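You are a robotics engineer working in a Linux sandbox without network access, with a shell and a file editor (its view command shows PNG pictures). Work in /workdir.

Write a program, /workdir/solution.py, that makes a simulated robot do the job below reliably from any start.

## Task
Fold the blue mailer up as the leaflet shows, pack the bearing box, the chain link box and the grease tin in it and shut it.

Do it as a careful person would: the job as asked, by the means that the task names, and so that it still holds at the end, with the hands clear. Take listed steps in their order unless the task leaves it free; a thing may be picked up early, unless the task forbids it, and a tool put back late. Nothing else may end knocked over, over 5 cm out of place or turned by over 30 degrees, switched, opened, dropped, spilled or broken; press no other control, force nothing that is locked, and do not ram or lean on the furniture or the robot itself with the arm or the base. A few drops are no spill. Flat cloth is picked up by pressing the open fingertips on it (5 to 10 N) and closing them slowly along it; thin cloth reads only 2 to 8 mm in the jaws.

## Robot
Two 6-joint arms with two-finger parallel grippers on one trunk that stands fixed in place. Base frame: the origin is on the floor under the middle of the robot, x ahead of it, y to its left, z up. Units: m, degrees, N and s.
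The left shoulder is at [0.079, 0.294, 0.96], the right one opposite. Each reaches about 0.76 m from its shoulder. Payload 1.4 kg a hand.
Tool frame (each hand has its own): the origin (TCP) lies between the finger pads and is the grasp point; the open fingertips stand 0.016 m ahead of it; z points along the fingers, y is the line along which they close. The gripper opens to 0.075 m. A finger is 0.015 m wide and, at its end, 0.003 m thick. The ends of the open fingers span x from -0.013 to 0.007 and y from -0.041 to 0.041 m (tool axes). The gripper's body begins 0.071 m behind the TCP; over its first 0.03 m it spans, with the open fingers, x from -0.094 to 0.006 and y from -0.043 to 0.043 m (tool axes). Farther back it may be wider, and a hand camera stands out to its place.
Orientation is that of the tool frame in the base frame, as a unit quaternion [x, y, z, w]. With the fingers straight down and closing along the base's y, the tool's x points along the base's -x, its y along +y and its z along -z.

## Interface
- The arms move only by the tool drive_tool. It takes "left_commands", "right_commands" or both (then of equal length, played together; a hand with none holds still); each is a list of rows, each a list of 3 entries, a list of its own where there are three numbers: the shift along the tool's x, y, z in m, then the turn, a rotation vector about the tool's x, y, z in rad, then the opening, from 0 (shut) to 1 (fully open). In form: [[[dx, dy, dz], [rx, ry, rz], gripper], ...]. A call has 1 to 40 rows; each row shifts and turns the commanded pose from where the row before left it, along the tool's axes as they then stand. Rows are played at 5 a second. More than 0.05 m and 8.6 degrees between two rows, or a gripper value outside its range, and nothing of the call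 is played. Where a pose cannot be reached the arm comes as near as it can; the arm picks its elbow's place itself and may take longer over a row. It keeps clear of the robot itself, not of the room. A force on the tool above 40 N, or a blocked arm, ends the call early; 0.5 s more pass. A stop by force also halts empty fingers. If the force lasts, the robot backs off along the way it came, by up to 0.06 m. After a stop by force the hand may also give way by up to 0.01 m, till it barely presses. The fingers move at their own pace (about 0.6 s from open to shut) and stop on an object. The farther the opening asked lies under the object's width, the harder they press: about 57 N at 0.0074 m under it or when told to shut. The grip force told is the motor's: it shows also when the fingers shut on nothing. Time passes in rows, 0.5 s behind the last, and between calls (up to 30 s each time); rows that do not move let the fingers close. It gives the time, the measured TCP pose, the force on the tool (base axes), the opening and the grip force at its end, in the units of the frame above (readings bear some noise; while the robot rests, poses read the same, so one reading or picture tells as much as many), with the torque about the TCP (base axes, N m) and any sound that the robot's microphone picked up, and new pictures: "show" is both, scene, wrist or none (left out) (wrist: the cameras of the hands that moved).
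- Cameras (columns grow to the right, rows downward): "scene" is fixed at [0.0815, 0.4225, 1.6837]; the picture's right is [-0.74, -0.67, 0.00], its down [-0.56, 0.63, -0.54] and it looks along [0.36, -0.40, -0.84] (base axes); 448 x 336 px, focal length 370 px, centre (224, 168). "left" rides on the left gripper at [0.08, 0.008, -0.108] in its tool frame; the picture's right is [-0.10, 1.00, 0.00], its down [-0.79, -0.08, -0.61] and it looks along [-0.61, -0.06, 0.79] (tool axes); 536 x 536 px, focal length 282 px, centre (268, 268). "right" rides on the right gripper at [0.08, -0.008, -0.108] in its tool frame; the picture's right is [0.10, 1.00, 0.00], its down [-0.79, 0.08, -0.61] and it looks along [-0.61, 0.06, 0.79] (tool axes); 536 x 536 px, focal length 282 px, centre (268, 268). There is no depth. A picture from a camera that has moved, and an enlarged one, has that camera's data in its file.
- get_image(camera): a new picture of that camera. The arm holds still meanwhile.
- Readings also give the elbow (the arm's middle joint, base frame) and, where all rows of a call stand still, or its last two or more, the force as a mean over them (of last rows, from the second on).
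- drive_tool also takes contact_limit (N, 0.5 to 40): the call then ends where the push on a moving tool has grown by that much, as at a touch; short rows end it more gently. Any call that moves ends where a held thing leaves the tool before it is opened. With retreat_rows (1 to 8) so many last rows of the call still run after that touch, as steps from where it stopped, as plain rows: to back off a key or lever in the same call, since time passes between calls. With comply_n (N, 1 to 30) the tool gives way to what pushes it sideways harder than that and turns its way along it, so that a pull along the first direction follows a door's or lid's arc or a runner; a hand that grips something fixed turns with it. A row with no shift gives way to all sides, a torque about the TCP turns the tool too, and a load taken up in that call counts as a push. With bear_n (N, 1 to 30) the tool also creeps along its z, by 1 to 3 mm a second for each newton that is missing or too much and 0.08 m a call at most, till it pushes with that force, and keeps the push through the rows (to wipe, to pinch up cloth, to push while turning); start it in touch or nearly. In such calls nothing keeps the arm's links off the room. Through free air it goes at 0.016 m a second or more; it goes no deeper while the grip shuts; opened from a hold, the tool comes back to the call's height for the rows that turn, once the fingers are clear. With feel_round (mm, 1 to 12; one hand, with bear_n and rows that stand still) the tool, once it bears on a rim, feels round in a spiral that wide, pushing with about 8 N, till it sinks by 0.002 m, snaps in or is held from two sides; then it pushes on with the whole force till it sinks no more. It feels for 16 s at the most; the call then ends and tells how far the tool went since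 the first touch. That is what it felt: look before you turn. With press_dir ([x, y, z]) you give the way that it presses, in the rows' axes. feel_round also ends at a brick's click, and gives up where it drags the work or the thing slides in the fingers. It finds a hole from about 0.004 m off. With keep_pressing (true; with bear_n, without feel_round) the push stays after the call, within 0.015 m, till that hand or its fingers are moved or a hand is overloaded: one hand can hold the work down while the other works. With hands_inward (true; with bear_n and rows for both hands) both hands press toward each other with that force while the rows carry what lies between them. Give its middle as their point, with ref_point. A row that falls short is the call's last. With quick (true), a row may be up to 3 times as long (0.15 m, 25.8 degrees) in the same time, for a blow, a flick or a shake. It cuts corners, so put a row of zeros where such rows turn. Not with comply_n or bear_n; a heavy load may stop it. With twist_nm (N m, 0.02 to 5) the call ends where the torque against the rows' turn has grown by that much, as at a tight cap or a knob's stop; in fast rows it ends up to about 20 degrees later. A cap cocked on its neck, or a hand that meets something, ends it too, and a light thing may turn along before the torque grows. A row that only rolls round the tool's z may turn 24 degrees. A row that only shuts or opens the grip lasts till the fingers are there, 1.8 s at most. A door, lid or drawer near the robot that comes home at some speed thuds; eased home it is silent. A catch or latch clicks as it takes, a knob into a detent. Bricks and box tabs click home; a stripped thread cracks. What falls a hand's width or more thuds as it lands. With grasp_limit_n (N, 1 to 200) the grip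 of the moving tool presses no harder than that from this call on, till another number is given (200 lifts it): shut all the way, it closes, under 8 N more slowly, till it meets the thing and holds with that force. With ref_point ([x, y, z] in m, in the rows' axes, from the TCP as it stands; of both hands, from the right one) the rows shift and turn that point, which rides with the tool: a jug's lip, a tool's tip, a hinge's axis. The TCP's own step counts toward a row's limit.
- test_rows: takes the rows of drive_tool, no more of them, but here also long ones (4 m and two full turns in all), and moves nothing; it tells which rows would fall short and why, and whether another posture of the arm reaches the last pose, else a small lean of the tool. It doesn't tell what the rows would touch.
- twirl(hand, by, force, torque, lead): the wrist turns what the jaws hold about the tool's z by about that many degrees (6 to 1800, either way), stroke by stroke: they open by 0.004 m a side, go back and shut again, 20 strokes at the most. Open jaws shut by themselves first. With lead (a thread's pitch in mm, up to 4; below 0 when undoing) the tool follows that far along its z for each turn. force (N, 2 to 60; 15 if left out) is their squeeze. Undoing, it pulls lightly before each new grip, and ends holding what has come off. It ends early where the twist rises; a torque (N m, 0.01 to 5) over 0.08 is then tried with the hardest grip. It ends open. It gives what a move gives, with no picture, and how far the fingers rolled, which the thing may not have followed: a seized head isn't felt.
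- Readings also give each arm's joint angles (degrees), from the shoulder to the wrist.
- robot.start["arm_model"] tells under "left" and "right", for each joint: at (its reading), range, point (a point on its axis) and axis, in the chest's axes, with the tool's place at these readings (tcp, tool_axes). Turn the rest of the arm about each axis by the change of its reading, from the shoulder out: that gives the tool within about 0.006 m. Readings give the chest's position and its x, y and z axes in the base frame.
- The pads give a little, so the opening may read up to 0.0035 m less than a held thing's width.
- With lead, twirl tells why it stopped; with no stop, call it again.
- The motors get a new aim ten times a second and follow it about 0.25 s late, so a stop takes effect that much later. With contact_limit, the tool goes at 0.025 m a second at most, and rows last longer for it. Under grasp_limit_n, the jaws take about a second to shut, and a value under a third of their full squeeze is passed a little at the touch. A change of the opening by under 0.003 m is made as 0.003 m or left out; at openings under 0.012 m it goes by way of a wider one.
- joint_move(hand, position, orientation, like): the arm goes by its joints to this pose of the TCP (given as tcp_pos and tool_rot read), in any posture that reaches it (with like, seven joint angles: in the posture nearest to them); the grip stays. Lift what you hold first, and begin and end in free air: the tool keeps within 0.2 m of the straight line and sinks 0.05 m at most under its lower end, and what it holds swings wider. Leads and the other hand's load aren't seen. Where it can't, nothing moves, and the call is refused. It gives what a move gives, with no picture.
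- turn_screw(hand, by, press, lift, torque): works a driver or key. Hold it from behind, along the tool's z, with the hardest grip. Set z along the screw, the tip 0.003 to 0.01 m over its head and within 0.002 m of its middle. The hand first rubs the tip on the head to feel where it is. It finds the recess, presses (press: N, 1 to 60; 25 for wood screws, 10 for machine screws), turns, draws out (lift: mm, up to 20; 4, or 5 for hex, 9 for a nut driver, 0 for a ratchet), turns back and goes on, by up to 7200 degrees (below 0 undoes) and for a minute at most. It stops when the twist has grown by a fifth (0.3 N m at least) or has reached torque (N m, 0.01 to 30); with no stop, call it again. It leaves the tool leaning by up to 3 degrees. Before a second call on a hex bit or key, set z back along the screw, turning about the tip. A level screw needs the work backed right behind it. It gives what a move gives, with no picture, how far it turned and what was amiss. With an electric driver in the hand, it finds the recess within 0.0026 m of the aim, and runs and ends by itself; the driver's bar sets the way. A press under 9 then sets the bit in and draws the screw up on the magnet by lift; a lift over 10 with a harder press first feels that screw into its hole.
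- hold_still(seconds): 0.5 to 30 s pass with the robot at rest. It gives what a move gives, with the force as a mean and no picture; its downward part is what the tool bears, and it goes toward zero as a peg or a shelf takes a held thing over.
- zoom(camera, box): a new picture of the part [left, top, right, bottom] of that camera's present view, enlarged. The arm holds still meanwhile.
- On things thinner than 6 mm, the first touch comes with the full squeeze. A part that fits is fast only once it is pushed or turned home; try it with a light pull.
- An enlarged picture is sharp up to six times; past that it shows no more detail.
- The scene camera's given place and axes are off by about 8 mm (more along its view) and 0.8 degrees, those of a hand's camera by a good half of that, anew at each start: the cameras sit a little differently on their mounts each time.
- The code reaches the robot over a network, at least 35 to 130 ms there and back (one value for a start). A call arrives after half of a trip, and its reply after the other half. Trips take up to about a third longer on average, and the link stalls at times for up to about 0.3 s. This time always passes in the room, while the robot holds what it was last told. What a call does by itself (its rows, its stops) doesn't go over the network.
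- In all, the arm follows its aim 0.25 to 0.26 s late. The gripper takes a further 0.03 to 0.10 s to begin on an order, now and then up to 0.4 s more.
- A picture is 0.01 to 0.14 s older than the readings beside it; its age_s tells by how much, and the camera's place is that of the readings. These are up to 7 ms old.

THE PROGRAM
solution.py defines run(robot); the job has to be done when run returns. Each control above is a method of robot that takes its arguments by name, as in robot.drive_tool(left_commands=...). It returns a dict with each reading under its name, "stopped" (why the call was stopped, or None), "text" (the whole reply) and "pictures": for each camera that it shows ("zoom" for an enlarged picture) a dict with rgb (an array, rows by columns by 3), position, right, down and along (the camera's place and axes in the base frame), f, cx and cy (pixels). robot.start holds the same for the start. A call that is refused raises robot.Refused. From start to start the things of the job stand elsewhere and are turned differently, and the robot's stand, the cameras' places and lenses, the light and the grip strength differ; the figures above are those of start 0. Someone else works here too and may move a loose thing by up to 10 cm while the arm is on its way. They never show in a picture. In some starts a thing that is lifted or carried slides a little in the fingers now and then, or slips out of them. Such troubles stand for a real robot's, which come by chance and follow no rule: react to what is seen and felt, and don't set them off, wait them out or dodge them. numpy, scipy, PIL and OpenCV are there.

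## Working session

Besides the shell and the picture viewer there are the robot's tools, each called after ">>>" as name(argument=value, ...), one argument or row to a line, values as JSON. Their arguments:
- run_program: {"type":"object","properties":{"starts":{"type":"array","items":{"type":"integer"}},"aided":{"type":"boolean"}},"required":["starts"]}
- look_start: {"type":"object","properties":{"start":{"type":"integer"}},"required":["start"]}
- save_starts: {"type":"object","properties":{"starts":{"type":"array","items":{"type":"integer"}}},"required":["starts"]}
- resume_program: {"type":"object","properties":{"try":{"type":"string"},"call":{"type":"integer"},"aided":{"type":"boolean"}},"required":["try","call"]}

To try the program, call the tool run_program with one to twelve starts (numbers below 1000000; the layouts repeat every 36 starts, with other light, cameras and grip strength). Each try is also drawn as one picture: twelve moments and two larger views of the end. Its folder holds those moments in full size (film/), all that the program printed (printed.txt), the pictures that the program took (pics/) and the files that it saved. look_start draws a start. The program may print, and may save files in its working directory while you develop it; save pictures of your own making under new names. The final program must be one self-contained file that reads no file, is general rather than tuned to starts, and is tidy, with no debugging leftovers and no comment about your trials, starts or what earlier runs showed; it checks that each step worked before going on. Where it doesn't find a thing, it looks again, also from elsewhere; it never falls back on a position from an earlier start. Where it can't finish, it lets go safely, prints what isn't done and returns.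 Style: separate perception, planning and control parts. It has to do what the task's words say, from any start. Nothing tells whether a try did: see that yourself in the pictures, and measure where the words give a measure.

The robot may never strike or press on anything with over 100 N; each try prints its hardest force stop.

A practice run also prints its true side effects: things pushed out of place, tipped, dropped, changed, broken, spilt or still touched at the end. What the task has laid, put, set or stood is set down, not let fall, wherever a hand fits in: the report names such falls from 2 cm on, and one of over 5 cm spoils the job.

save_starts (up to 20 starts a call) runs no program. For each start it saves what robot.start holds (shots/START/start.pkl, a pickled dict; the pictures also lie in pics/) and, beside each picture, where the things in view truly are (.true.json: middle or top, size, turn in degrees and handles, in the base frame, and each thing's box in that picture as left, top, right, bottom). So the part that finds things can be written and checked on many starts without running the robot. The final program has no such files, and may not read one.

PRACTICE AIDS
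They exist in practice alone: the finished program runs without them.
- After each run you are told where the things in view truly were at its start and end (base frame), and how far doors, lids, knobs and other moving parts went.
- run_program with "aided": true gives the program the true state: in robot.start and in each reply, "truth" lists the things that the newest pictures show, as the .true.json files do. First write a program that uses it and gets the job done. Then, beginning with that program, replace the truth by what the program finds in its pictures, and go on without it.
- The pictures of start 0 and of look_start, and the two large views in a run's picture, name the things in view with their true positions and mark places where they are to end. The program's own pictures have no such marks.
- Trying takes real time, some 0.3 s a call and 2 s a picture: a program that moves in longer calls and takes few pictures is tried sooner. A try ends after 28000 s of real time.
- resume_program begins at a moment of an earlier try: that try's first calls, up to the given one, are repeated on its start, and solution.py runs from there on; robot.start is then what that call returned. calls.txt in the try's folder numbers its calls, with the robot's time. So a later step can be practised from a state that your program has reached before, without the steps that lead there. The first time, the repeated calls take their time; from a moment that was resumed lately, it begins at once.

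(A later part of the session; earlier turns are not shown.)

```bash
cd /workdir; cat dev/e_plan.py
```

```text
# =============================================================================
# Planning: free space
# =============================================================================

class Step:
    """A true tool pose to pass, with the gap of the fingers (m), the force to exert (N)
    and the bends that the mailer should then have."""

    def __init__(self, pose, gap=None, force=(0, 0, 0), speed=None, bends=None):
        self.pose, self.gap, self.force = pose, gap, np.array(force, float)
        self.speed, self.bends, self.fits = speed, bends, True

    def moved(self, motion):
        return Step(motion @ self.pose, self.gap, motion.R @ self.force, self.speed, self.bends)


def _hand_spheres():
    """Spheres that fill the shut hand (x, y, z, radius), and how each moves with the gap."""
    spheres = []
    for height, thick, width in ((2, 3, 12), (8, 4, 18), (15, 5, 24), (24, 6.5, 32),
                                 (35, 10, 42), (49, 14, 56), (66, 21, 84)):
        for x in np.linspace(6 - thick / 2, 6 - width + thick / 2, int(np.ceil(width / max(thick, 7)))):
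            spheres += [(x, side * thick / 2, 16 - height, thick / 2, side / 2) for side in (1, -1)]
    spheres += [(x, y, -88, 19, 0) for x in (-77, -44, -11) for y in (-28, 0, 28)]
    spheres += [(-44, 0, -122, 34, 0), (-44, 0, -160, 34, 0),
                (88, 0, -116, 20, 0), (55, 0, -128, 10, 0), (20, 0, -138, 12, 0)]
    spheres = np.array(spheres, float)
    return spheres[:, :4] * MM, spheres[:, 4]


HAND_SPHERES, HAND_SLIDE = _hand_spheres()
FINGER_END = np.count_nonzero(HAND_SPHERES[:, 2] > -0.012)


def arm_spheres(model, q, gap):
    """Spheres round the hand and the arm, from the fingertips to the elbow."""
    return _spheres(model.tool(q), model.chain.forward(q)[1], gap)


def _spheres(tool, joints, gap):
    hand = tool @ (HAND_SPHERES[:, :3] + np.outer(HAND_SLIDE * gap, EY))
    _, shoulder, elbow, wrist, knuckle, _ = joints
    links = [np.r_[knuckle, 0.052], np.r_[(knuckle + wrist) / 2, 0.05], np.r_[(shoulder + elbow) / 2, 0.045]]
    links += [np.r_[wrist + (elbow - wrist) * k, 0.054] for k in (0, 0.25, 0.5, 0.75, 1)]
    return np.vstack([np.c_[hand, HAND_SPHERES[:, 3]], links])


def outside(*excess):
    return np.linalg.norm(np.maximum(excess, 0), axis=0)


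def body_clearance(chain, q, gap):
    """How far this command keeps off those that the robot refuses: near its shelf, shoulder or upper arm."""
    tool, joints, _ = chain.forward(q)
    spheres = _spheres(tool, joints, gap)[:len(HAND_SPHERES) + 2]
    centres, radii = spheres[:, :3], np.maximum(spheres[:, 3], 0.02 * (np.arange(len(spheres)) > FINGER_END))
    shelf = outside(centres[:, 0] - 0.16, centres[:, 2] - 0.85)
    shoulder = outside(np.linalg.norm(centres[:, :2] - joints[0, :2], axis=1), centres[:, 2] - 0.93) - 0.045
    upper = joints[2] - joints[1]
    nearest = joints[1] + np.outer(np.clip((centres - joints[1]) @ upper / (upper @ upper), 0, 1), upper)
    return (np.min([shelf, shoulder, np.linalg.norm(centres - nearest, axis=1) - 0.042], 0) - radii).min() - 0.008


class Room:
    """The bench, the walls, and on the right the tray, the leaflet behind it and the rack beside it.

    tray: where the spares were first seen, which tells how far off the leaflet and the rack must be;
    spares: the poses of those that are in the way."""

    def __init__(self, tray=(), spares=None):
        self.clutter, self.leaflet, self.rack, self.things = 0.025, 0.49, -0.58, None
        if len(tray) == len(SPARES):
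            self.clutter, self.leaflet = 0.004, max(0.49, max(x for x, _, _ in tray) + 0.055)
            self.rack = min(-0.41, min(y for _, y, _ in tray) - 0.14)
        if spares:
            self.things = cKDTree(np.vstack([pose @ spare.cloud for spare, pose in spares.items()]))

    def clearance(self, spheres):
        x, y, z, radius = spheres.T
        tray = outside(y, z - BENCH - self.clutter)
        if self.things:
            tray = np.minimum(tray, self.things.query(spheres[:, :3])[0] - 0.004)
        leaflet = outside(y - 0.07, 0.85 * (self.leaflet - x) + 0.52 * (z - BENCH), z - 1.02)
        rack = outside(y - self.rack, 0.36 - x)
        return np.min([z - BENCH, 0.72 - x, 0.64 - y, y + 0.58, tray, leaflet, rack], 0) - radius


ROOM = Room()


def sphere_distances(ours, theirs):
    if len(theirs) == 0:
        return np.full(len(ours), np.inf)
    between = np.linalg.norm(ours[:, None, :3] - theirs[:, :3], axis=2)
    return (between - theirs[:, 3]).min(1) - ours[:, 3]


class Space:
    """What an arm has to keep clear of: the room, card, and the other arm's spheres."""

    ARM_MARGIN = 0.018

    def __init__(self, cloud, other=NO_SPHERES, room=ROOM):
        self.tree, self.other, self.room = cKDTree(cloud), other, room

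    def clearance(self, spheres, touching=False):
        """The least distance to anything; when touching, the fingers' ends may meet card and bench."""
        card = self.tree.query(spheres[:, :3], distance_upper_bound=0.1)[0] - CARD / 2 - spheres[:, 3]
        room = self.room.clearance(spheres)
        if touching:
            card[:FINGER_END] = np.inf
            room[:FINGER_END] = 3 * room[:FINGER_END] + 0.012
        return min(card.min(), room.min(), self.arm_clearance(spheres))

    def arm_clearance(self, spheres):
        return sphere_distances(spheres, self.other).min() - self.ARM_MARGIN


def find_posture(model, pose, near=None):
    """Joint angles for a true tool pose, or None."""
    bearing = np.radians(heading(pose.p - model.chain.points[0])) * np.sign(model.chain.axes[0, 2])
    seeds = [np.r_[bearing, np.radians([35, 90, 55, 90, roll])] for roll in (-60, 60)]
    for seed in seeds if near is None else [near]:
        q, miss = model.solve(pose, seed)
        if miss < 5e-4 and body_clearance(model.chain, q, 0.03) > 0:
            return q
    return None


def posture_for(model, pose):
    q = find_posture(model, pose)
    if q is None:
        raise JobFailed(f"the arm cannot reach {np.round(pose.p, 3)}")
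    return q


def joint_margin(model, q):
    """Degrees to the nearest joint limit."""
    return np.degrees(min((q - model.chain.limits[:, 0]).min(), (model.chain.limits[:, 1] - q).min()))


def find_route(model, start, goal, gap, space, load=np.zeros((0, 3)), margin=0.015):
    """Postures that lead from start to goal through free space; load: points of a held thing, in the tool's frame."""
    def room_at(q):
        held = np.c_[model.tool(q) @ load, np.full(len(load), 0.006)]
        return min(space.clearance(np.vstack([held, arm_spheres(model, q, gap)])), body_clearance(model.chain, q, gap) + 0.005)

    leeway = [(q, min(margin, room_at(q) - 0.002)) for q in (start, goal)]

    def free(a, b):
        for k in np.linspace(0, 1, int(np.degrees(np.abs(b - a).max()) / 2) + 2)[1:]:
            q = a + (b - a) * k
            needed = min(least + 0.06 * np.abs(q - end).max() for end, least in leeway)
            if room_at(q) < min(margin, needed):
                return False
        return True

    def ways_out(q):
        pose, out = model.tool(q), [q]
        for shift in (-0.05 * pose.R[:, 2], 0.06 * EZ, -0.1 * pose.R[:, 2], 0.12 * EZ):
            backed = find_posture(model, pose.shifted(shift), q)
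            if backed is not None and free(q, backed):
                out.append(backed)
        return out

    if free(start, goal):
        return [goal]
    exits, entries = ways_out(start), ways_out(goal)
    pairs = [(a, b) for a in exits for b in entries]
    for a, b in sorted(pairs, key=lambda ab: np.abs(ab[0] - start).sum() + np.abs(ab[1] - goal).sum()):
        if free(a, b):
            return [a, b, goal]
    chance = np.random.default_rng(0)
    low, high = model.chain.limits.T
    for attempt in range(300):
        a, b = pairs[chance.integers(len(pairs))]
        via = a + (b - a) * chance.uniform(0, 1, 6) + chance.normal(0, 0.1 + attempt / 500, 6)
        via = np.clip(via - [0, chance.uniform(0, 0.6), 0, 0, 0, 0], low + 0.1, high - 0.1)
        if room_at(via) > margin and free(a, via) and free(via, b):
            return [a, via, b, goal]
    raise JobFailed("there is no free way for the arm")


class Stroke:
    """Steps for one hand, in named parts, checked for reach and room; it may touch the handled panels."""

    def __init__(self, handled=(), **parts):
        self.handled, self.parts, self.grips, self.clasps, self.design = handled, parts, {}, False, None
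        self.postures, self.spheres, self.merit = [], [], -np.inf

    def steps(self):
        return [step for part in self.parts.values() for step in part]

    def rate(self, model, space_at, to_beat=-np.inf):
        """The merit is the least of all margins, in mm of room or degrees of joint range."""
        q, gap, bends, merit = None, 0.0, {}, np.inf
        for step in self.steps():
            q = find_posture(model, step.pose, q) if step.fits else None
            if q is None:
                return
            gap, bends = gap if step.gap is None else step.gap, step.bends or bends
            spheres = arm_spheres(model, q, gap)
            space = space_at(bends, self.handled)
            room = space.clearance(spheres, touching=True)
            self.postures.append(q)
            self.spheres.append(spheres)
            command = q + model.chain.lead(q, step.force)
            if step.force.any():
                self.spheres.append(arm_spheres(model, command, gap))
                room = min(room, space.arm_clearance(self.spheres[-1]))
            merit = min(merit, room / MM + 6, body_clearance(model.chain, command, gap) / MM,
                        joint_margin(model, q), (np.degrees(q[2]) - 22) / 1.5)
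            if merit <= to_beat:
                return
        self.merit = merit

    def push(self):
        """The strongest level force."""
        return max((step.force for step in self.steps()), key=lambda force: np.linalg.norm(force[:2]))

    def swept(self):
        """Spheres round all the room that the arm takes on its way."""
        spheres = np.vstack(self.spheres)
        return spheres[np.unique(np.round(spheres / 0.004), axis=0, return_index=True)[1]]


def spaces(mailer, others=NO_SPHERES):
    """Gives the Space for any bends of this mailer."""
    space = cache(lambda bends, handled: Space(mailer.bent(dict(bends)).cloud(handled), others))
    return lambda bends, handled: space(tuple(bends.items()), handled)


def spaces_beside(mailer, work):
    """Gives the Space that another hand's stroke, and the card that it moves, leave free."""
    shapes = [mailer.bent(dict(bends)) for bends in {tuple((step.bends or {}).items()) for step in work.steps()}]
    space = cache(lambda handled: Space(np.vstack([shape.cloud(handled) for shape in [mailer, *shapes]]), work.swept()))
    return lambda bends, handled: space(handled)


def drawn_up(design, mailer):
    """A design makes a stroke for a mailer; the stroke keeps its design."""
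    stroke = design(mailer)
    stroke.design = design
    return stroke


def choose_stroke(model, mailer, designs, space_at, enough=12.0):
    """Of these ways to do a thing, the first with enough margin, or else the one with the most; None if none works."""
    best = None
    for design in designs:
        stroke = drawn_up(design, mailer)
        stroke.rate(model, space_at, best.merit if best else 0.0)
        if stroke.merit > (best.merit if best else 0.0):
            best = stroke
            if best.merit >= enough:
                break
    return best


def choose_from_groups(model, mailer, groups, space_at):
    """The best stroke of the first group that has one with some margin, or else of all; None if none works.

    A group is a list of designs, or a function that makes one."""
    strokes = []
    for group in groups:
        stroke = choose_stroke(model, mailer, group(model, mailer, space_at) if callable(group) else group, space_at)
        if stroke and stroke.merit > 4:
            return stroke
        strokes += [stroke] if stroke else []
    return max(strokes, key=lambda stroke: stroke.merit, default=None)
```

```bash
cd /workdir; cat dev/e_strokes.py
```

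```text
# =============================================================================
# Planning: what the hands do
# =============================================================================

TIP = np.array([0, 0, 0.016])
SHOULDERS = {"left": np.array([0.06, 0.3, 0.96]), "right": np.array([0.06, -0.3, 0.96])}
PARKED = np.radians([-35, 0, 95, 80, 90, 0])
BENCH_FRONT = 0.34


def bench_place(x, y, yaw):
    return Pose([x, y, BENCH + CARD], turn(EZ, yaw))


# Where the mailer has to stand for the arms to reach each of its parts.
WALL_PLACES = {"back": bench_place(0.375, 0.23, 14), "front": bench_place(0.42, 0.232, -5)}
EAR_PLACES = dict.fromkeys([("back", 1), ("front", 1), ("front", -1)], bench_place(0.365, 0.235, 4)) | {
    ("back", -1): bench_place(0.41, 0.222, -26)}
SIDE_PLACE = bench_place(0.372, 0.232, -3)


def places_around(place):
    changes = [(0, 0, 0), (1, 0, 0), (-1, 0, 0), (0, 1, 0), (0, -1, 0), (0, 0, 1), (0, 0, -1), *product((1, -1), repeat=3)]
    return [Pose(place.p + [0.015 * x, 0.015 * y, 0], turn(EZ, 7 * yaw) @ place.R) for x, y, yaw in changes]


def at(R, point, tool_point=TIP):
    """The tool pose that has this point of the tool at that place."""
    return Pose(np.asarray(point) - R @ tool_point, R)


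def leaning(hand, point, lean, swing=0.0, roll=0.0):
    """Fingers down, rolled, then leant away from the shoulder or, by swing, to a side of that."""
    return turn(EZ, heading(point - SHOULDERS[hand]) + swing) @ turn(EY, -lean) @ turn(EZ, roll) @ DOWN


def any_attitude(hand, point, chance):
    ahead, aside, roll = chance.uniform([-15, -35, -100], [55, 35, 100])
    swing = heading([ahead, aside])
    return leaning(hand, point, np.hypot(ahead, aside), swing, roll - swing)


def leading_corner(R, way=-EZ):
    """The point of the shut fingertips that, going this way, meets a face first."""
    return TIP + np.clip(8 * way @ R, -1, 1) * [0.0055, 0.0028, 0]


def survey_postures(model, hand, blank, count, chance):
    """Postures that look at the flat blank and together tell most about the arm's errors."""
    postures = []
    for _ in range(3000):
        point = blank.p + chance.uniform([-0.15, -0.2, 0.07], [0.12, 0.15, 0.18])
        R = any_attitude(hand, point, chance)
        camera, sight = Pose(point, R) @ model.mount.p, R @ unit([-0.33, 0, 0.9])
        if sight[2] > -0.65 or camera[2] < 0.86 or camera[0] < 0.24 or point[0] < 0.28 or point[1] < -0.03:
            continue
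        if np.linalg.norm(camera + sight * (blank.p[2] - camera[2]) / sight[2] - blank @ [0.03, 0, 0]) > 0.11:
            continue
        q, miss = model.solve(Pose(point, R), model.chain.home, margin=np.radians(8))
        if miss < 1e-4 and min(ROOM.clearance(arm_spheres(model, q, FULL_GAP)).min(), body_clearance(model.chain, q, FULL_GAP)) > 0.025:
            postures.append(q)
            if len(postures) == 50:
                break
    weights = np.diag([2000] * 3 + [300] * 3)
    lessons = [weights @ model.camera_jacobian(q, np.zeros(6)) * ArmModel.SPREAD for q in postures]
    known, chosen = np.eye(30), []
    for _ in range(min(count, len(postures))):
        k = int(np.argmax([np.linalg.slogdet(known + lesson.T @ lesson)[1] for lesson in lessons]))
        known += lessons[k].T @ lessons[k]
        lessons.pop(k)
        chosen.append(postures.pop(k))
    return sorted(chosen, key=lambda q: q[5])


def viewing_posture(model, view, hand, mailer, names, space, chance):
    """A posture from which this hand's camera tells most about the mailer's place and these creases."""
    target = np.mean([mailer.panels[name] @ PANELS[name].outline.mean(0) for name in [*names, "floor"]], 0)
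    options = []
    for _ in range(300):
        R = any_attitude(hand, target, chance)
        camera = target - R @ unit([-0.6, 0, 0.8]) * chance.uniform(0.2, 0.33)
        q = find_posture(model, at(R, camera, model.mount.p))
        if q is None or joint_margin(model, q) < 5:
            continue
        spheres = arm_spheres(model, q, 0.0)
        if space.clearance(spheres) < 0.02:
            continue
        there = view.taken_from(model.camera(q), np.vstack([spheres, space.other]))
        edges = EdgeSet(there, there.pose, mailer)
        rates = pixel_rates(mailer, names, edges.owners, edges.points, edges.slope) * np.r_[0.1, 0.1, [1] * (len(names) + 1)]
        options.append((np.trace(np.linalg.inv(rates.T @ rates + 10 * np.eye(len(names) + 3))), len(options), q))
        if len(options) == 14:
            break
    return min(options)[2] if options else None


def bracing(push, lift):
    return np.r_[-0.8 * push[:2], lift]


def drag_steps(pose, spot, force, start, goal):
    path = np.array([start.toward(goal, k) @ spot for k in np.linspace(0, 1, 7)])
    return [Step(pose.shifted(b - path[0]), force=force * (0.6 * (b - a) / (np.linalg.norm(b - a) + 2e-4) - EZ))
            for a, b in zip(path, path[1:])]


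def drag_spots(hand, mailer):
    """Flat parts of the mailer, in mm, on which this hand may press to slide it."""
    side = 1 if hand == "left" else -1
    if mailer.angles["back"] < 20:
        spots = [(20, 125), (0, 125), (40, 125), (0, 70)]
    else:
        spots = [(0, 185), (20, 185), (38, 185), (30, 150)]
    return [(x, side * y) for x, y in spots]


def press_stroke(hand, spot, attitude, mailer, force, gap=0.0, push=None, goal=None):
    """The fingertips press on a flat part of the mailer, to bear a push or to drag it to a goal."""
    point = mailer.pose @ spot
    R = leaning(hand, point, *attitude)
    down = at(R, point, leading_corner(R))
    parts = {"approach": [Step(down.shifted(0.05 * EZ), gap=gap), Step(down.shifted(0.008 * EZ))],
             "press": [Step(down, speed=0.02), Step(down, force=-force / 2 * EZ), Step(down, force=-force * EZ)]}
    if push is not None:
        parts["brace"] = [Step(down, force=bracing(push, -force))]
    if goal is not None:
        parts["drag"] = drag_steps(down, spot, force, mailer.pose, goal)
    parts["approach"][0].fits = goal is None and point[0] > BENCH_FRONT or goal is not None and (goal @ spot)[0] > BENCH_FRONT
    return Stroke(**parts)


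def press_designs(hand, spots, gap=0.0, **more):
    """With a gap, both fingertips have to touch, so the hand is not rolled."""
    attitudes = [(lean, swing, 0) for lean in (0, 15, 28, 40, 50) for swing in (0, -25, 25, -50, 50, -80, 80)]
    if not gap:
        attitudes += [(lean, swing, roll) for lean, swing, _ in attitudes if lean for roll in (-45, 45, -90, 90)]
    attitudes.sort(key=lambda a: a[0] + abs(a[1]) / 4 + abs(a[1] + a[2]) / 6)
    return [partial(press_stroke, hand, np.r_[spot, 0] * MM, attitude, gap=gap, **more)
            for spot in spots for attitude in attitudes]


def press_holds(hand, spots):
    """Ways to hold the mailer down by one of these spots: open fingers resist turning better than shut ones."""
    return lambda push: [press_designs(hand, spots, gap, force=14, push=push) for gap in (0.06, 0.0)]


class Swing:
    """Polar coordinates about a crease, at some distance along it."""

    def __init__(self, mailer, name, along=0.0):
        hinge, self.axis = mailer.crease(name)
        self.up = mailer.panels[PANELS[name].parent].R[:, 2]
        self.out = np.cross(self.up, self.axis)
        self.centre = hinge + along * self.axis

    def radial(self, angle):
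        return np.cos(np.radians(angle)) * self.out + np.sin(np.radians(angle)) * self.up

    def point(self, angle, radius, ahead=0.0):
        return self.centre + radius * self.radial(angle) + ahead * self.radial(angle + 90)


def pusher(way, lean, tilt, flip):
    """Orientation of shut fingers that push along a level way with their flat side, and
    their foremost corner. They point ahead by tilt, and sideways, off the robot, by lean."""
    side = np.cross(EZ, way)
    side *= np.sign(side @ [1, 0.3, 0])
    z = unit(side * np.sin(np.radians(lean)) - EZ * np.cos(np.radians(lean)) + way * np.tan(np.radians(tilt)))
    x = np.cross(way, z)
    R = tool_axes(z, x * np.sign(x @ side) * flip)
    return R, np.array([leading_corner(R)[0], 0.003 * np.sign(R[:, 1] @ way), TIP[2]])


def rest_angle(overbend):
    return 0.57 * (overbend - 10)


def spring_moment(name, angle, rest):
    """What it takes, in N m, to hold a flap at this angle that would rest at that one."""
    length = np.ptp(PANELS[name].outline @ PANELS[name].axis)
    return length * np.clip((angle - rest) / (10 + 0.75 * max(rest, 0)), 0, 1)


def lift_stroke(name, along, length, path, lean, flip, mailer):
    """Takes a flap up off the bench by friction, the fingers pushing on its edge as they rise,
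    and tips it over along a path of bends."""
    way = -Swing(mailer, name, along).out

    def slope(bends):
        return sum(bends.get(crease, 0) for crease in lineage(name))

    def step(shape, beyond, under, force=0.0, down=0.0, **more):
        R, corner = pusher(way, lean, np.interp(slope(shape), (20, 55), (-4, 10)), flip)
        swing = Swing(mailer.bent(shape), name, along)
        radial = swing.radial(shape[name])
        point = swing.point(shape[name], length + beyond) - under * (radial if radial @ way > 0 else EZ)
        return Step(at(R, point, corner), force=-force * radial - down * EZ, **more)

    def rising(bends):
        angle = slope(bends)
        under, force = np.interp(angle, (50, 80), (0.0015, 0.011)), np.interp(angle, (40, 75), (6, 0))
        return step(bends, -0.004, under, force, speed=0.008 + min(angle, 90) / 1800, bends=bends)

    flat, rest = {name: 0}, {crease: rest_angle(top) for crease, top in path[-1].items()}
    back = [{crease: top + k * (rest[crease] - top) for crease, top in path[-1].items()} for k in (0.25, 0.5, 0.75, 1)]
    clear = step(rest | {name: rest[name] - 10}, 0.014, 0, bends=rest)
    return Stroke(
        handled=tuple(panel for crease in path[-1] for panel in carried_by(crease)),
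        approach=[step(flat, 0.005, -0.04, gap=0.0), step(flat, 0.005, -0.006)],
        touch=[step(flat, 0.005, 0.002, speed=0.015)] + [step(flat, 0.005, 0.0025, down=4)] * 3
        + [step(flat, -0.004, 0.0025, 9, down=3, speed=0.01)] * 2 + [step(flat, -0.004, 0.0025, 7.5, down=1.5)] * 2,
        work=[step(flat, -0.004, 0.0015, 7, speed=0.002)] + [rising({name: a}) for a in range(3, 43, 3)]
        + [rising(bends) for bends in path],
        leave=[step(bends, -0.004, 0.008, bends=bends) for bends in back] + [clear, Step(clear.pose.shifted(0.025 * EZ))])


def ear_lifts(wall):
    ear = sided("ear_" + wall, 1)
    return [partial(lift_stroke, ear, -0.005 if wall == "back" else 0.005, 0.0525,
                    [{ear: angle} for angle in range(48, 112, 7)], 0, flip) for flip in (-1, 1)]


def curled(side, outer, roll):
    """The bends of a side wall whose inner half is rolled over by this angle."""
    return {sided("outer", side): outer, sided("inner", side): roll / 2}


def side_lifts(side):
    path = [curled(side, 0, roll) for roll in range(48, 105, 7)]
    return [partial(lift_stroke, sided("inner", side), 0.0, 0.0608, path, lean, flip)
            for lean in (0, 10, 18) for flip in (1, -1)]


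def side_panels(side):
    return tuple(sided(name, side) for name in ("outer", "top", "inner", "ear_front", "ear_back"))


def raise_side_stroke(side, along, lean, flip, mailer):
    """Shut fingers get behind the lifted inner wall and raise the outer wall by it."""
    outer, inner = sided("outer", side), sided("inner", side)
    wall = Swing(mailer, outer, side * along)

    def step(angle, roll, behind=0.0, force=0.0):
        bends, direction = curled(side, angle, roll), angle + roll
        R, corner = pusher(-wall.out, lean, 22, flip)
        edge = Swing(mailer.bent(bends), inner, side * along).point(roll / 2, 0.0608, -CARD / 2)
        face = max(direction, 83)
        point = edge - 0.025 * wall.radial(face) - behind * wall.radial(face + 90)
        return Step(at(R, point, corner), force=force * wall.radial(direction + 90), bends=bends)

    now, rolled = mailer.angles[outer], 2 * mailer.angles[inner]
    roll, rest = max(rolled + 12, 56), max(rolled, 32)
    start, clear = step(now, rolled, 0.012), step(46, rest, 0.015)
    return Stroke(
        handled=side_panels(side),
        approach=[Step(start.pose.shifted(0.04 * EZ), gap=0.0), start],
        work=[step(now, r, force=1) for r in np.linspace(rolled, roll, 3)]
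        + [step(angle, roll, force=1.5) for angle in np.linspace(now, 92, 10)[1:]],
        leave=[step(92 - 46 * k, roll + k * (rest - roll)) for k in np.linspace(0.2, 1, 5)]
        + [clear, Step(clear.pose.shifted(0.04 * EZ))])


def roll_stroke(side, along, lean, flip, mailer):
    """Astride the half raised side, one finger backs the outer wall while the other rolls the
    inner one over the ears and down; then the two pinch its tabs home."""
    outer, inner = sided("outer", side), sided("inner", side)
    wall = Swing(mailer, outer, side * along)

    def astride(angle, roll, radius, tilt, gap, behind=0.0, **more):
        """The outer fingertip is behind the outer wall, at this radius."""
        R, corner = pusher(-wall.out, lean, tilt, flip)
        corner[1] = -np.sign(corner[1]) * gap / 2
        return Step(at(R, wall.point(angle, radius, -CARD / 2 - behind), corner), gap=gap,
                    bends=curled(side, angle, roll), **more)

    def sweeping(angle, roll, behind=0.0, **more):
        """The inner fingertip is on the back of the inner wall; the hand opens as the wall rises."""
        tilt, gap, reach = (np.interp(angle, (45, 75, 90), values)
                            for values in ((22, 36, 44), (0.02, 0.046, 0.046), (0.036, 0.032, 0.028)))
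        R, corner = pusher(-wall.out, lean, tilt, flip)
        corner[1] = np.sign(corner[1]) * (gap / 2 + 0.002)
        bends = curled(side, angle, roll)
        point = Swing(mailer.bent(bends), inner, side * along).point(roll / 2, reach, -CARD / 2 - behind)
        return Step(at(R, point, corner), gap=gap, bends=bends, **more)

    now, rolled = mailer.angles[outer], 2 * mailer.angles[inner]
    roll, start = max(rolled, 62), sweeping(now, rolled, 0.014)
    sweep = [sweeping(now, (rolled + roll) / 2)] + [sweeping(angle, roll, force=-1.5 * wall.out)
                                                    for angle in np.linspace(now, 90, 7)]
    rolling = [astride(90, max(roll, r), radius * MM, tilt, gap * MM, force=-2 * EZ, speed=0.02)
               for r, radius, tilt, gap in ((75, 50, 35, 44), (90, 48, 25, 41), (115, 45, 10, 37),
                                            (135, 36, 3, 36), (150, 20, 0, 37))]
    pinched, ironed = (astride(90, 180, radius, 0, 0.01) for radius in (0.02, 0.01))
    stroke = Stroke(
        handled=side_panels(side),
        approach=[Step(start.pose.shifted(0.02 * (wall.out + EZ)), gap=start.gap), start],
        sweep=sweep + rolling[:2], work=rolling[2:],
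        pinch=[pinched] + [Step(pinched.pose, gap=0.0)] * 15,
        ease=[Step(pinched.pose)] * 6,
        iron=[Step(pinched.pose, force=-force * EZ) for force in (5, 10, 15)]
        + [Step(ironed.pose, force=-18 * EZ, speed=0.008)] * 2,
        relax=[Step(ironed.pose, force=-force * EZ) for force in (12, 6, 2)],
        leave=[Step(ironed.pose, gap=gap * MM) for gap in (13, 13, 13, 18, 24, 30, 30)]
        + [Step(ironed.pose.shifted(0.075 * EZ), bends=ironed.bends)])
    stroke.grips = {"pinch": 50, "ease": 14, "iron": 14, "relax": 14}
    return stroke


def side_designs(stroke, side):
    return [partial(stroke, side, along, lean, flip)
            for along in (-0.01, -0.018) for lean in (26, 32, 20, 38) for flip in (-1, 1)]


UPRIGHT = 87.5


def brace_stroke(side, out, lean, flip, mailer):
    """The open fingertips press on the top edges of two folded ears, so far out from the walls,
    and draw them together, which holds the front and the back wall upright."""
    ears = [sided("ear_front", side), sided("ear_back", side)]
    goal = {"front": UPRIGHT + 1, "back": UPRIGHT + 1} | dict.fromkeys(ears, 90)
    height = np.interp(out, (0.0271, 0.0525), (0.1152, 0.101))

    def step(share, force=0.0, **more):
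        bends = {name: mailer.angles[name] + share * (angle - mailer.angles[name]) for name, angle in goal.items()}
        front, back = (mailer.bent(bends).panels[ear] @ [x, side * (0.0899 + out), -CARD / 2]
                       for ear, x in zip(ears, (-height, height)))
        y = flip * unit(back - front)
        z = mailer.pose.R @ turn(EX, -side * lean) @ -EZ
        R = tool_axes(z - y * (z @ y), np.cross(y, z))
        gap = np.linalg.norm(back - front) - 0.006
        overhang = side * (mailer.pose.inverse() @ ((front + back) / 2))[1] - 0.0895
        inward = force * max(overhang, 0) / 0.055 + share
        step = Step(at(R, (front + back) / 2), gap=gap, bends=bends,
                    force=mailer.pose.R @ [0, -side * inward, -force], **more)
        step.fits = gap < FULL_GAP
        return step

    start = step(0)
    return Stroke(
        handled=tuple(ears),
        approach=[Step(start.pose.shifted(0.035 * EZ), gap=start.gap), Step(start.pose.shifted(0.008 * EZ))],
        press=[step(0, speed=0.015), step(0, 4), step(0, 8), step(0, 10)],
        work=[step(share, 10 + 4 * share) for share in np.linspace(0, 1, 9)[1:]])


def brace_designs(side):
    return [partial(brace_stroke, side, out, lean, flip)
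            for out in (0.034, 0.038, 0.042) for lean in (18, 24) for flip in (-1, 1)]


def carry_stroke(wall, slant, flip, path, mailer):
    """Pinches the wall's left ear and turns the wall by it, there and back to where it will rest.

    path: the ear's angle for some angles of the wall, from the lowest to the highest."""
    ear, outward = sided("ear_" + wall, 1), 1 if wall == "back" else -1
    now, ear_now, top = mailer.angles[wall], mailer.angles[ear], path[-1][0]
    spot = np.array([outward * (HALF_DEPTH + 0.034 + slant * 0.00022), 0.128, -CARD / 2])
    grip = Pose(spot, tool_axes(turn(EZ, -outward * slant) @ -EY, flip * outward * EX))

    def held(angle, ear_angle=None, **more):
        bends = {wall: angle, ear: np.interp(angle, *zip(*path)) if ear_angle is None else ear_angle}
        return Step(mailer.bent(bends).panels[ear] @ grip, bends=bends, **more)

    def bearing(angle):
        return held(angle, force=-np.interp(angle, (100, 160), (2, 5)) * EZ)

    def off(step, distance):
        return step.pose.shifted(distance * mailer.bent(step.bends).panels[ear].R[:, 1])

    lowest = np.clip(path[0][0], now, now + 10)
    rest = np.clip(rest_angle(top), lowest, 88)
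    first, start, last = held(lowest), held(now, ear_now), held(rest)
    start.pose.R = first.pose.R
    gap = 0.018 + 0.0007 * (abs(first.bends[ear] - ear_now) + lowest - now)
    angles = np.linspace(lowest, top, 2 + int(top - lowest) // 8)[1:]
    ears = [ear for _, ear in path]
    ear_rest = np.clip(max(ear_now, rest_angle(max(ears))), None, min(ears) + 30)
    return Stroke(
        handled=(ear,),
        approach=[Step(off(start, 0.052), gap=gap), Step(off(start, 0.038))],
        grasp=[Step(start.pose), Step(first.pose, gap=0.006, bends=first.bends), Step(first.pose, gap=0.0)],
        work=[bearing(a) for a in angles],
        back=[bearing(a) for a in angles[-2::-1] if a > rest + 3] + [last],
        release=[Step(last.pose, gap=0.024)] * 3,
        leave=[Step(off(last, 0.015) @ Pose(-0.03 * EZ), bends={wall: rest, ear: ear_rest})])


def carry_plans(wall):
    """Groups of ways to turn a wall by its ear, those that take it farthest first, with how far."""
    def group(slants, flip, paths):
        return paths[0][-1][0], [partial(carry_stroke, wall, slant, flip, path) for path in paths for slant in slants]

    if wall == "front":
        return [group((41, 37, 45), 1, [((0, ear), (60, 28), (85, 0), (105, -18), (120, -25)) for ear in (35, 48)])]
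    over = ((75, 25), (90, 8), (110, -12), (130, -25), (165, -33))
    return [group((39, 42, 36, 46), 1, [((low, ear), *over) for low in (46, 52) for ear in (32, 38, 26)]),
            group((36, 32, 28), -1, [((30, ear), (60, 65), (top, 60)) for top in (95, 88) for ear in (60, 70, 80)]),
            group((0, -5, -10), -1, [((0, ear), (20, 80), (top, 80)) for top in (62, 55) for ear in (50, 60, 70)])]


def tip_over_stroke(name, along, length, top, tilt, flip, mailer):
    """Gets behind the edge of a flap that stands off the bench, and pushes it over."""
    swing, now = Swing(mailer, name, along), mailer.angles[name]
    R, corner = pusher(-swing.out, 0, tilt, flip)
    rest = rest_angle(top)

    def step(angle, beyond=0.0, force=0.0, bend=None):
        under_edge = swing.point(min(angle, 90), length) + beyond * swing.out - 0.013 * EZ
        point = under_edge if angle < 90 else swing.point(angle, length - 0.013, -CARD / 2)
        return Step(at(R, point, corner), force=force * swing.radial(angle + 90), bends={name: bend or angle})

    first, clear = step(now, 0.014), step(min(rest, 90) - 18, 0.006, bend=rest)
    return Stroke(
        approach=[Step(first.pose.shifted(0.04 * EZ), gap=0.0), first],
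        work=[step(a, force=a / 60) for a in np.linspace(now, top, 2 + int(top - now) // 9)],
        leave=[step(a, bend=max(a, rest)) for a in np.linspace(top, min(rest, 90) - 10, 8)[1:]]
        + [clear, Step(clear.pose.shifted(0.035 * EZ))])


def tip_over_plans(wall):
    return [[partial(tip_over_stroke, wall, along, 0.0626, 168, tilt, flip) for tilt in (8, 16) for flip in (1, -1)]
            for along in (-0.03, 0.02)]


def push_stroke(name, along, radius, top, lever, first, last, mailer):
    """Pushes a flap round with the fingertips, and lets it spring back.

    lever: no part of the fingers may touch it nearer to its crease than this;
    first and last: the tool's orientations at the two ends of the push, in the mailer's frame."""
    swing, now = Swing(mailer, name, along), mailer.angles[name]
    rest = max(now, rest_angle(top))
    extent = (PANELS[name].outline - PANELS[name].hinge) @ PANELS[name].axis - along

    def step(angle, behind=0.0, force=0.0):
        R = mailer.pose.R @ Pose(R=first).toward(Pose(R=last), np.clip((angle - now) / (top - now), 0, 1)).R
        way = swing.radial(angle + 90)
        step = Step(at(R, swing.point(angle, radius, -CARD / 2 - behind), leading_corner(R, way)),
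                    force=force * way, bends={name: angle if force or behind > 0.01 else max(angle, rest)})
        centres, radii = step.pose @ HAND_SPHERES[:, :3] - swing.centre, HAND_SPHERES[:, 3]
        out, height = centres @ swing.radial(angle), centres @ swing.axis
        facing = (out > 0) & (out < radius + 0.012) & (height > extent.min() - radii / 2) & (height < extent.max() + radii / 2)
        allowed = np.where(out < lever, 0.0, 0.004) - behind / 2
        step.fits = not np.any(facing & (centres @ way + radii + CARD / 2 > allowed))
        return step

    start, clear = step(now, 0.013), step(rest - 5, 0.008)
    return Stroke(
        handled=(name,),
        approach=[Step(start.pose @ Pose(-0.055 * EZ), gap=0.0), start],
        work=[step(a, force=0.3 + 0.85 * spring_moment(name, a, now) / radius) for a in np.linspace(now, top, 2 + int(top - now) // 12)],
        leave=[step(a) for a in np.linspace(top, rest, 6)[1:]] + [clear, Step(clear.pose @ Pose(-0.06 * EZ))])


ATTITUDES = [turn(EZ, bearing) @ turn(EY, -lean) @ turn(EZ, roll) @ DOWN
             for lean, bearings in ((0, 1), (15, 6), (30, 12), (42, 16), (54, 18))
             for bearing in np.arange(bearings) * 360 / bearings for roll in range(0, 360, 30)]


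def steered_designs(design, model, mailer, space_at):
    """Fills in the two orientations of a design: pairs, near to each other, that suit its two ends."""
    firsts, lasts = [], []
    for R in ATTITUDES:
        stroke = design(R, R, mailer)
        work = stroke.parts["work"]
        for suited, steps in ((firsts, [work[0], *stroke.parts["approach"]]), (lasts, work[-1:])):
            end = Stroke(stroke.handled, end=steps)
            end.rate(model, space_at, 3.0)
            if end.merit > 3.0:
                suited.append((min(end.merit, 16), R, end.postures[0]))
    pairs = sorted(product(firsts, lasts), key=lambda pair: (
        6 * np.abs(pair[0][2] - pair[1][2]).sum() - min(pair[0][0], pair[1][0])))
    return [partial(design, first[1], last[1]) for first, last in pairs[:80]]


def seat_stroke(side, along, lean, flip, mailer):
    """The shut fingertips press on the top of the rolled side wall, which sends its tabs home."""
    wall = Swing(mailer, sided("outer", side), side * along)
    R, corner = pusher(-wall.out, lean, 0, flip)
    top = at(R, wall.point(90, 0.0645, 0.004), corner * [1, 0, 1])
    return Stroke(
        handled=side_panels(side),
        approach=[Step(top.shifted(0.03 * EZ), gap=0.0), Step(top.shifted(0.008 * EZ))],
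        work=[Step(top, speed=0.02)] + [Step(top, force=-force * EZ) for force in (4, 8, 12, 16, 20, 20, 20)],
        leave=[Step(top, force=-10 * EZ), Step(top), Step(top.shifted(0.035 * EZ))])


def slide_steps(pose, start, goal):
    """The steps of a hand that holds the mailer and slides it from start to goal."""
    return [Step(start.toward(goal, k) @ start.inverse() @ pose, force=-2 * EZ) for k in np.linspace(0, 1, 6)[1:]]


def clasp_stroke(name, along, lean, flip, mailer, force, push=None, goal=None):
    """The jaws take the front wall or a finished side wall, to bear a push or to slide the mailer to a goal."""
    wall = Swing(mailer, name, along)
    R, corner = pusher(-wall.out, lean, 0, flip)
    pose = at(R, wall.point(90, 0.036, 0.0033 * (name != "front")), corner * [1, 0, 1])
    parts = {"approach": [Step(pose.shifted(0.045 * EZ), gap=0.032), Step(pose)],
             "press": [Step(pose, gap=0.0)] * 9 + [Step(pose, force=-force * k * EZ) for k in (0.5, 1)]}
    if push is not None:
        parts["brace"] = [Step(pose, force=bracing(push, -force))]
    if goal is not None:
        parts["slide"] = slide_steps(pose, mailer.pose, goal)
    stroke = Stroke(("front",) if name == "front" else side_panels(int(np.sign(PANELS[name].hinge[1]))), **parts)
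    stroke.grips, stroke.clasps = {"press": 12}, True
    return stroke


def side_clasps(side, push=None, **more):
    return [[partial(clasp_stroke, sided("outer", side), side * along, lean, flip, push=push, **more)
             for along in (-0.01, -0.022) for lean in (26, 34, 18, 42) for flip in (-1, 1)]]


def front_clasps(side, push=None, **more):
    return [[partial(clasp_stroke, "front", side * along, -side * lean, flip, push=push, **more)
             for along in (0.035, 0.05) for lean in (15, 25, 5, 35) for flip in (-1, 1)]]


def seat_designs(side):
    return [partial(seat_stroke, side, along, lean, flip) for along in (0, -0.015) for lean in (26, 18, 34) for flip in (-1, 1)]
```

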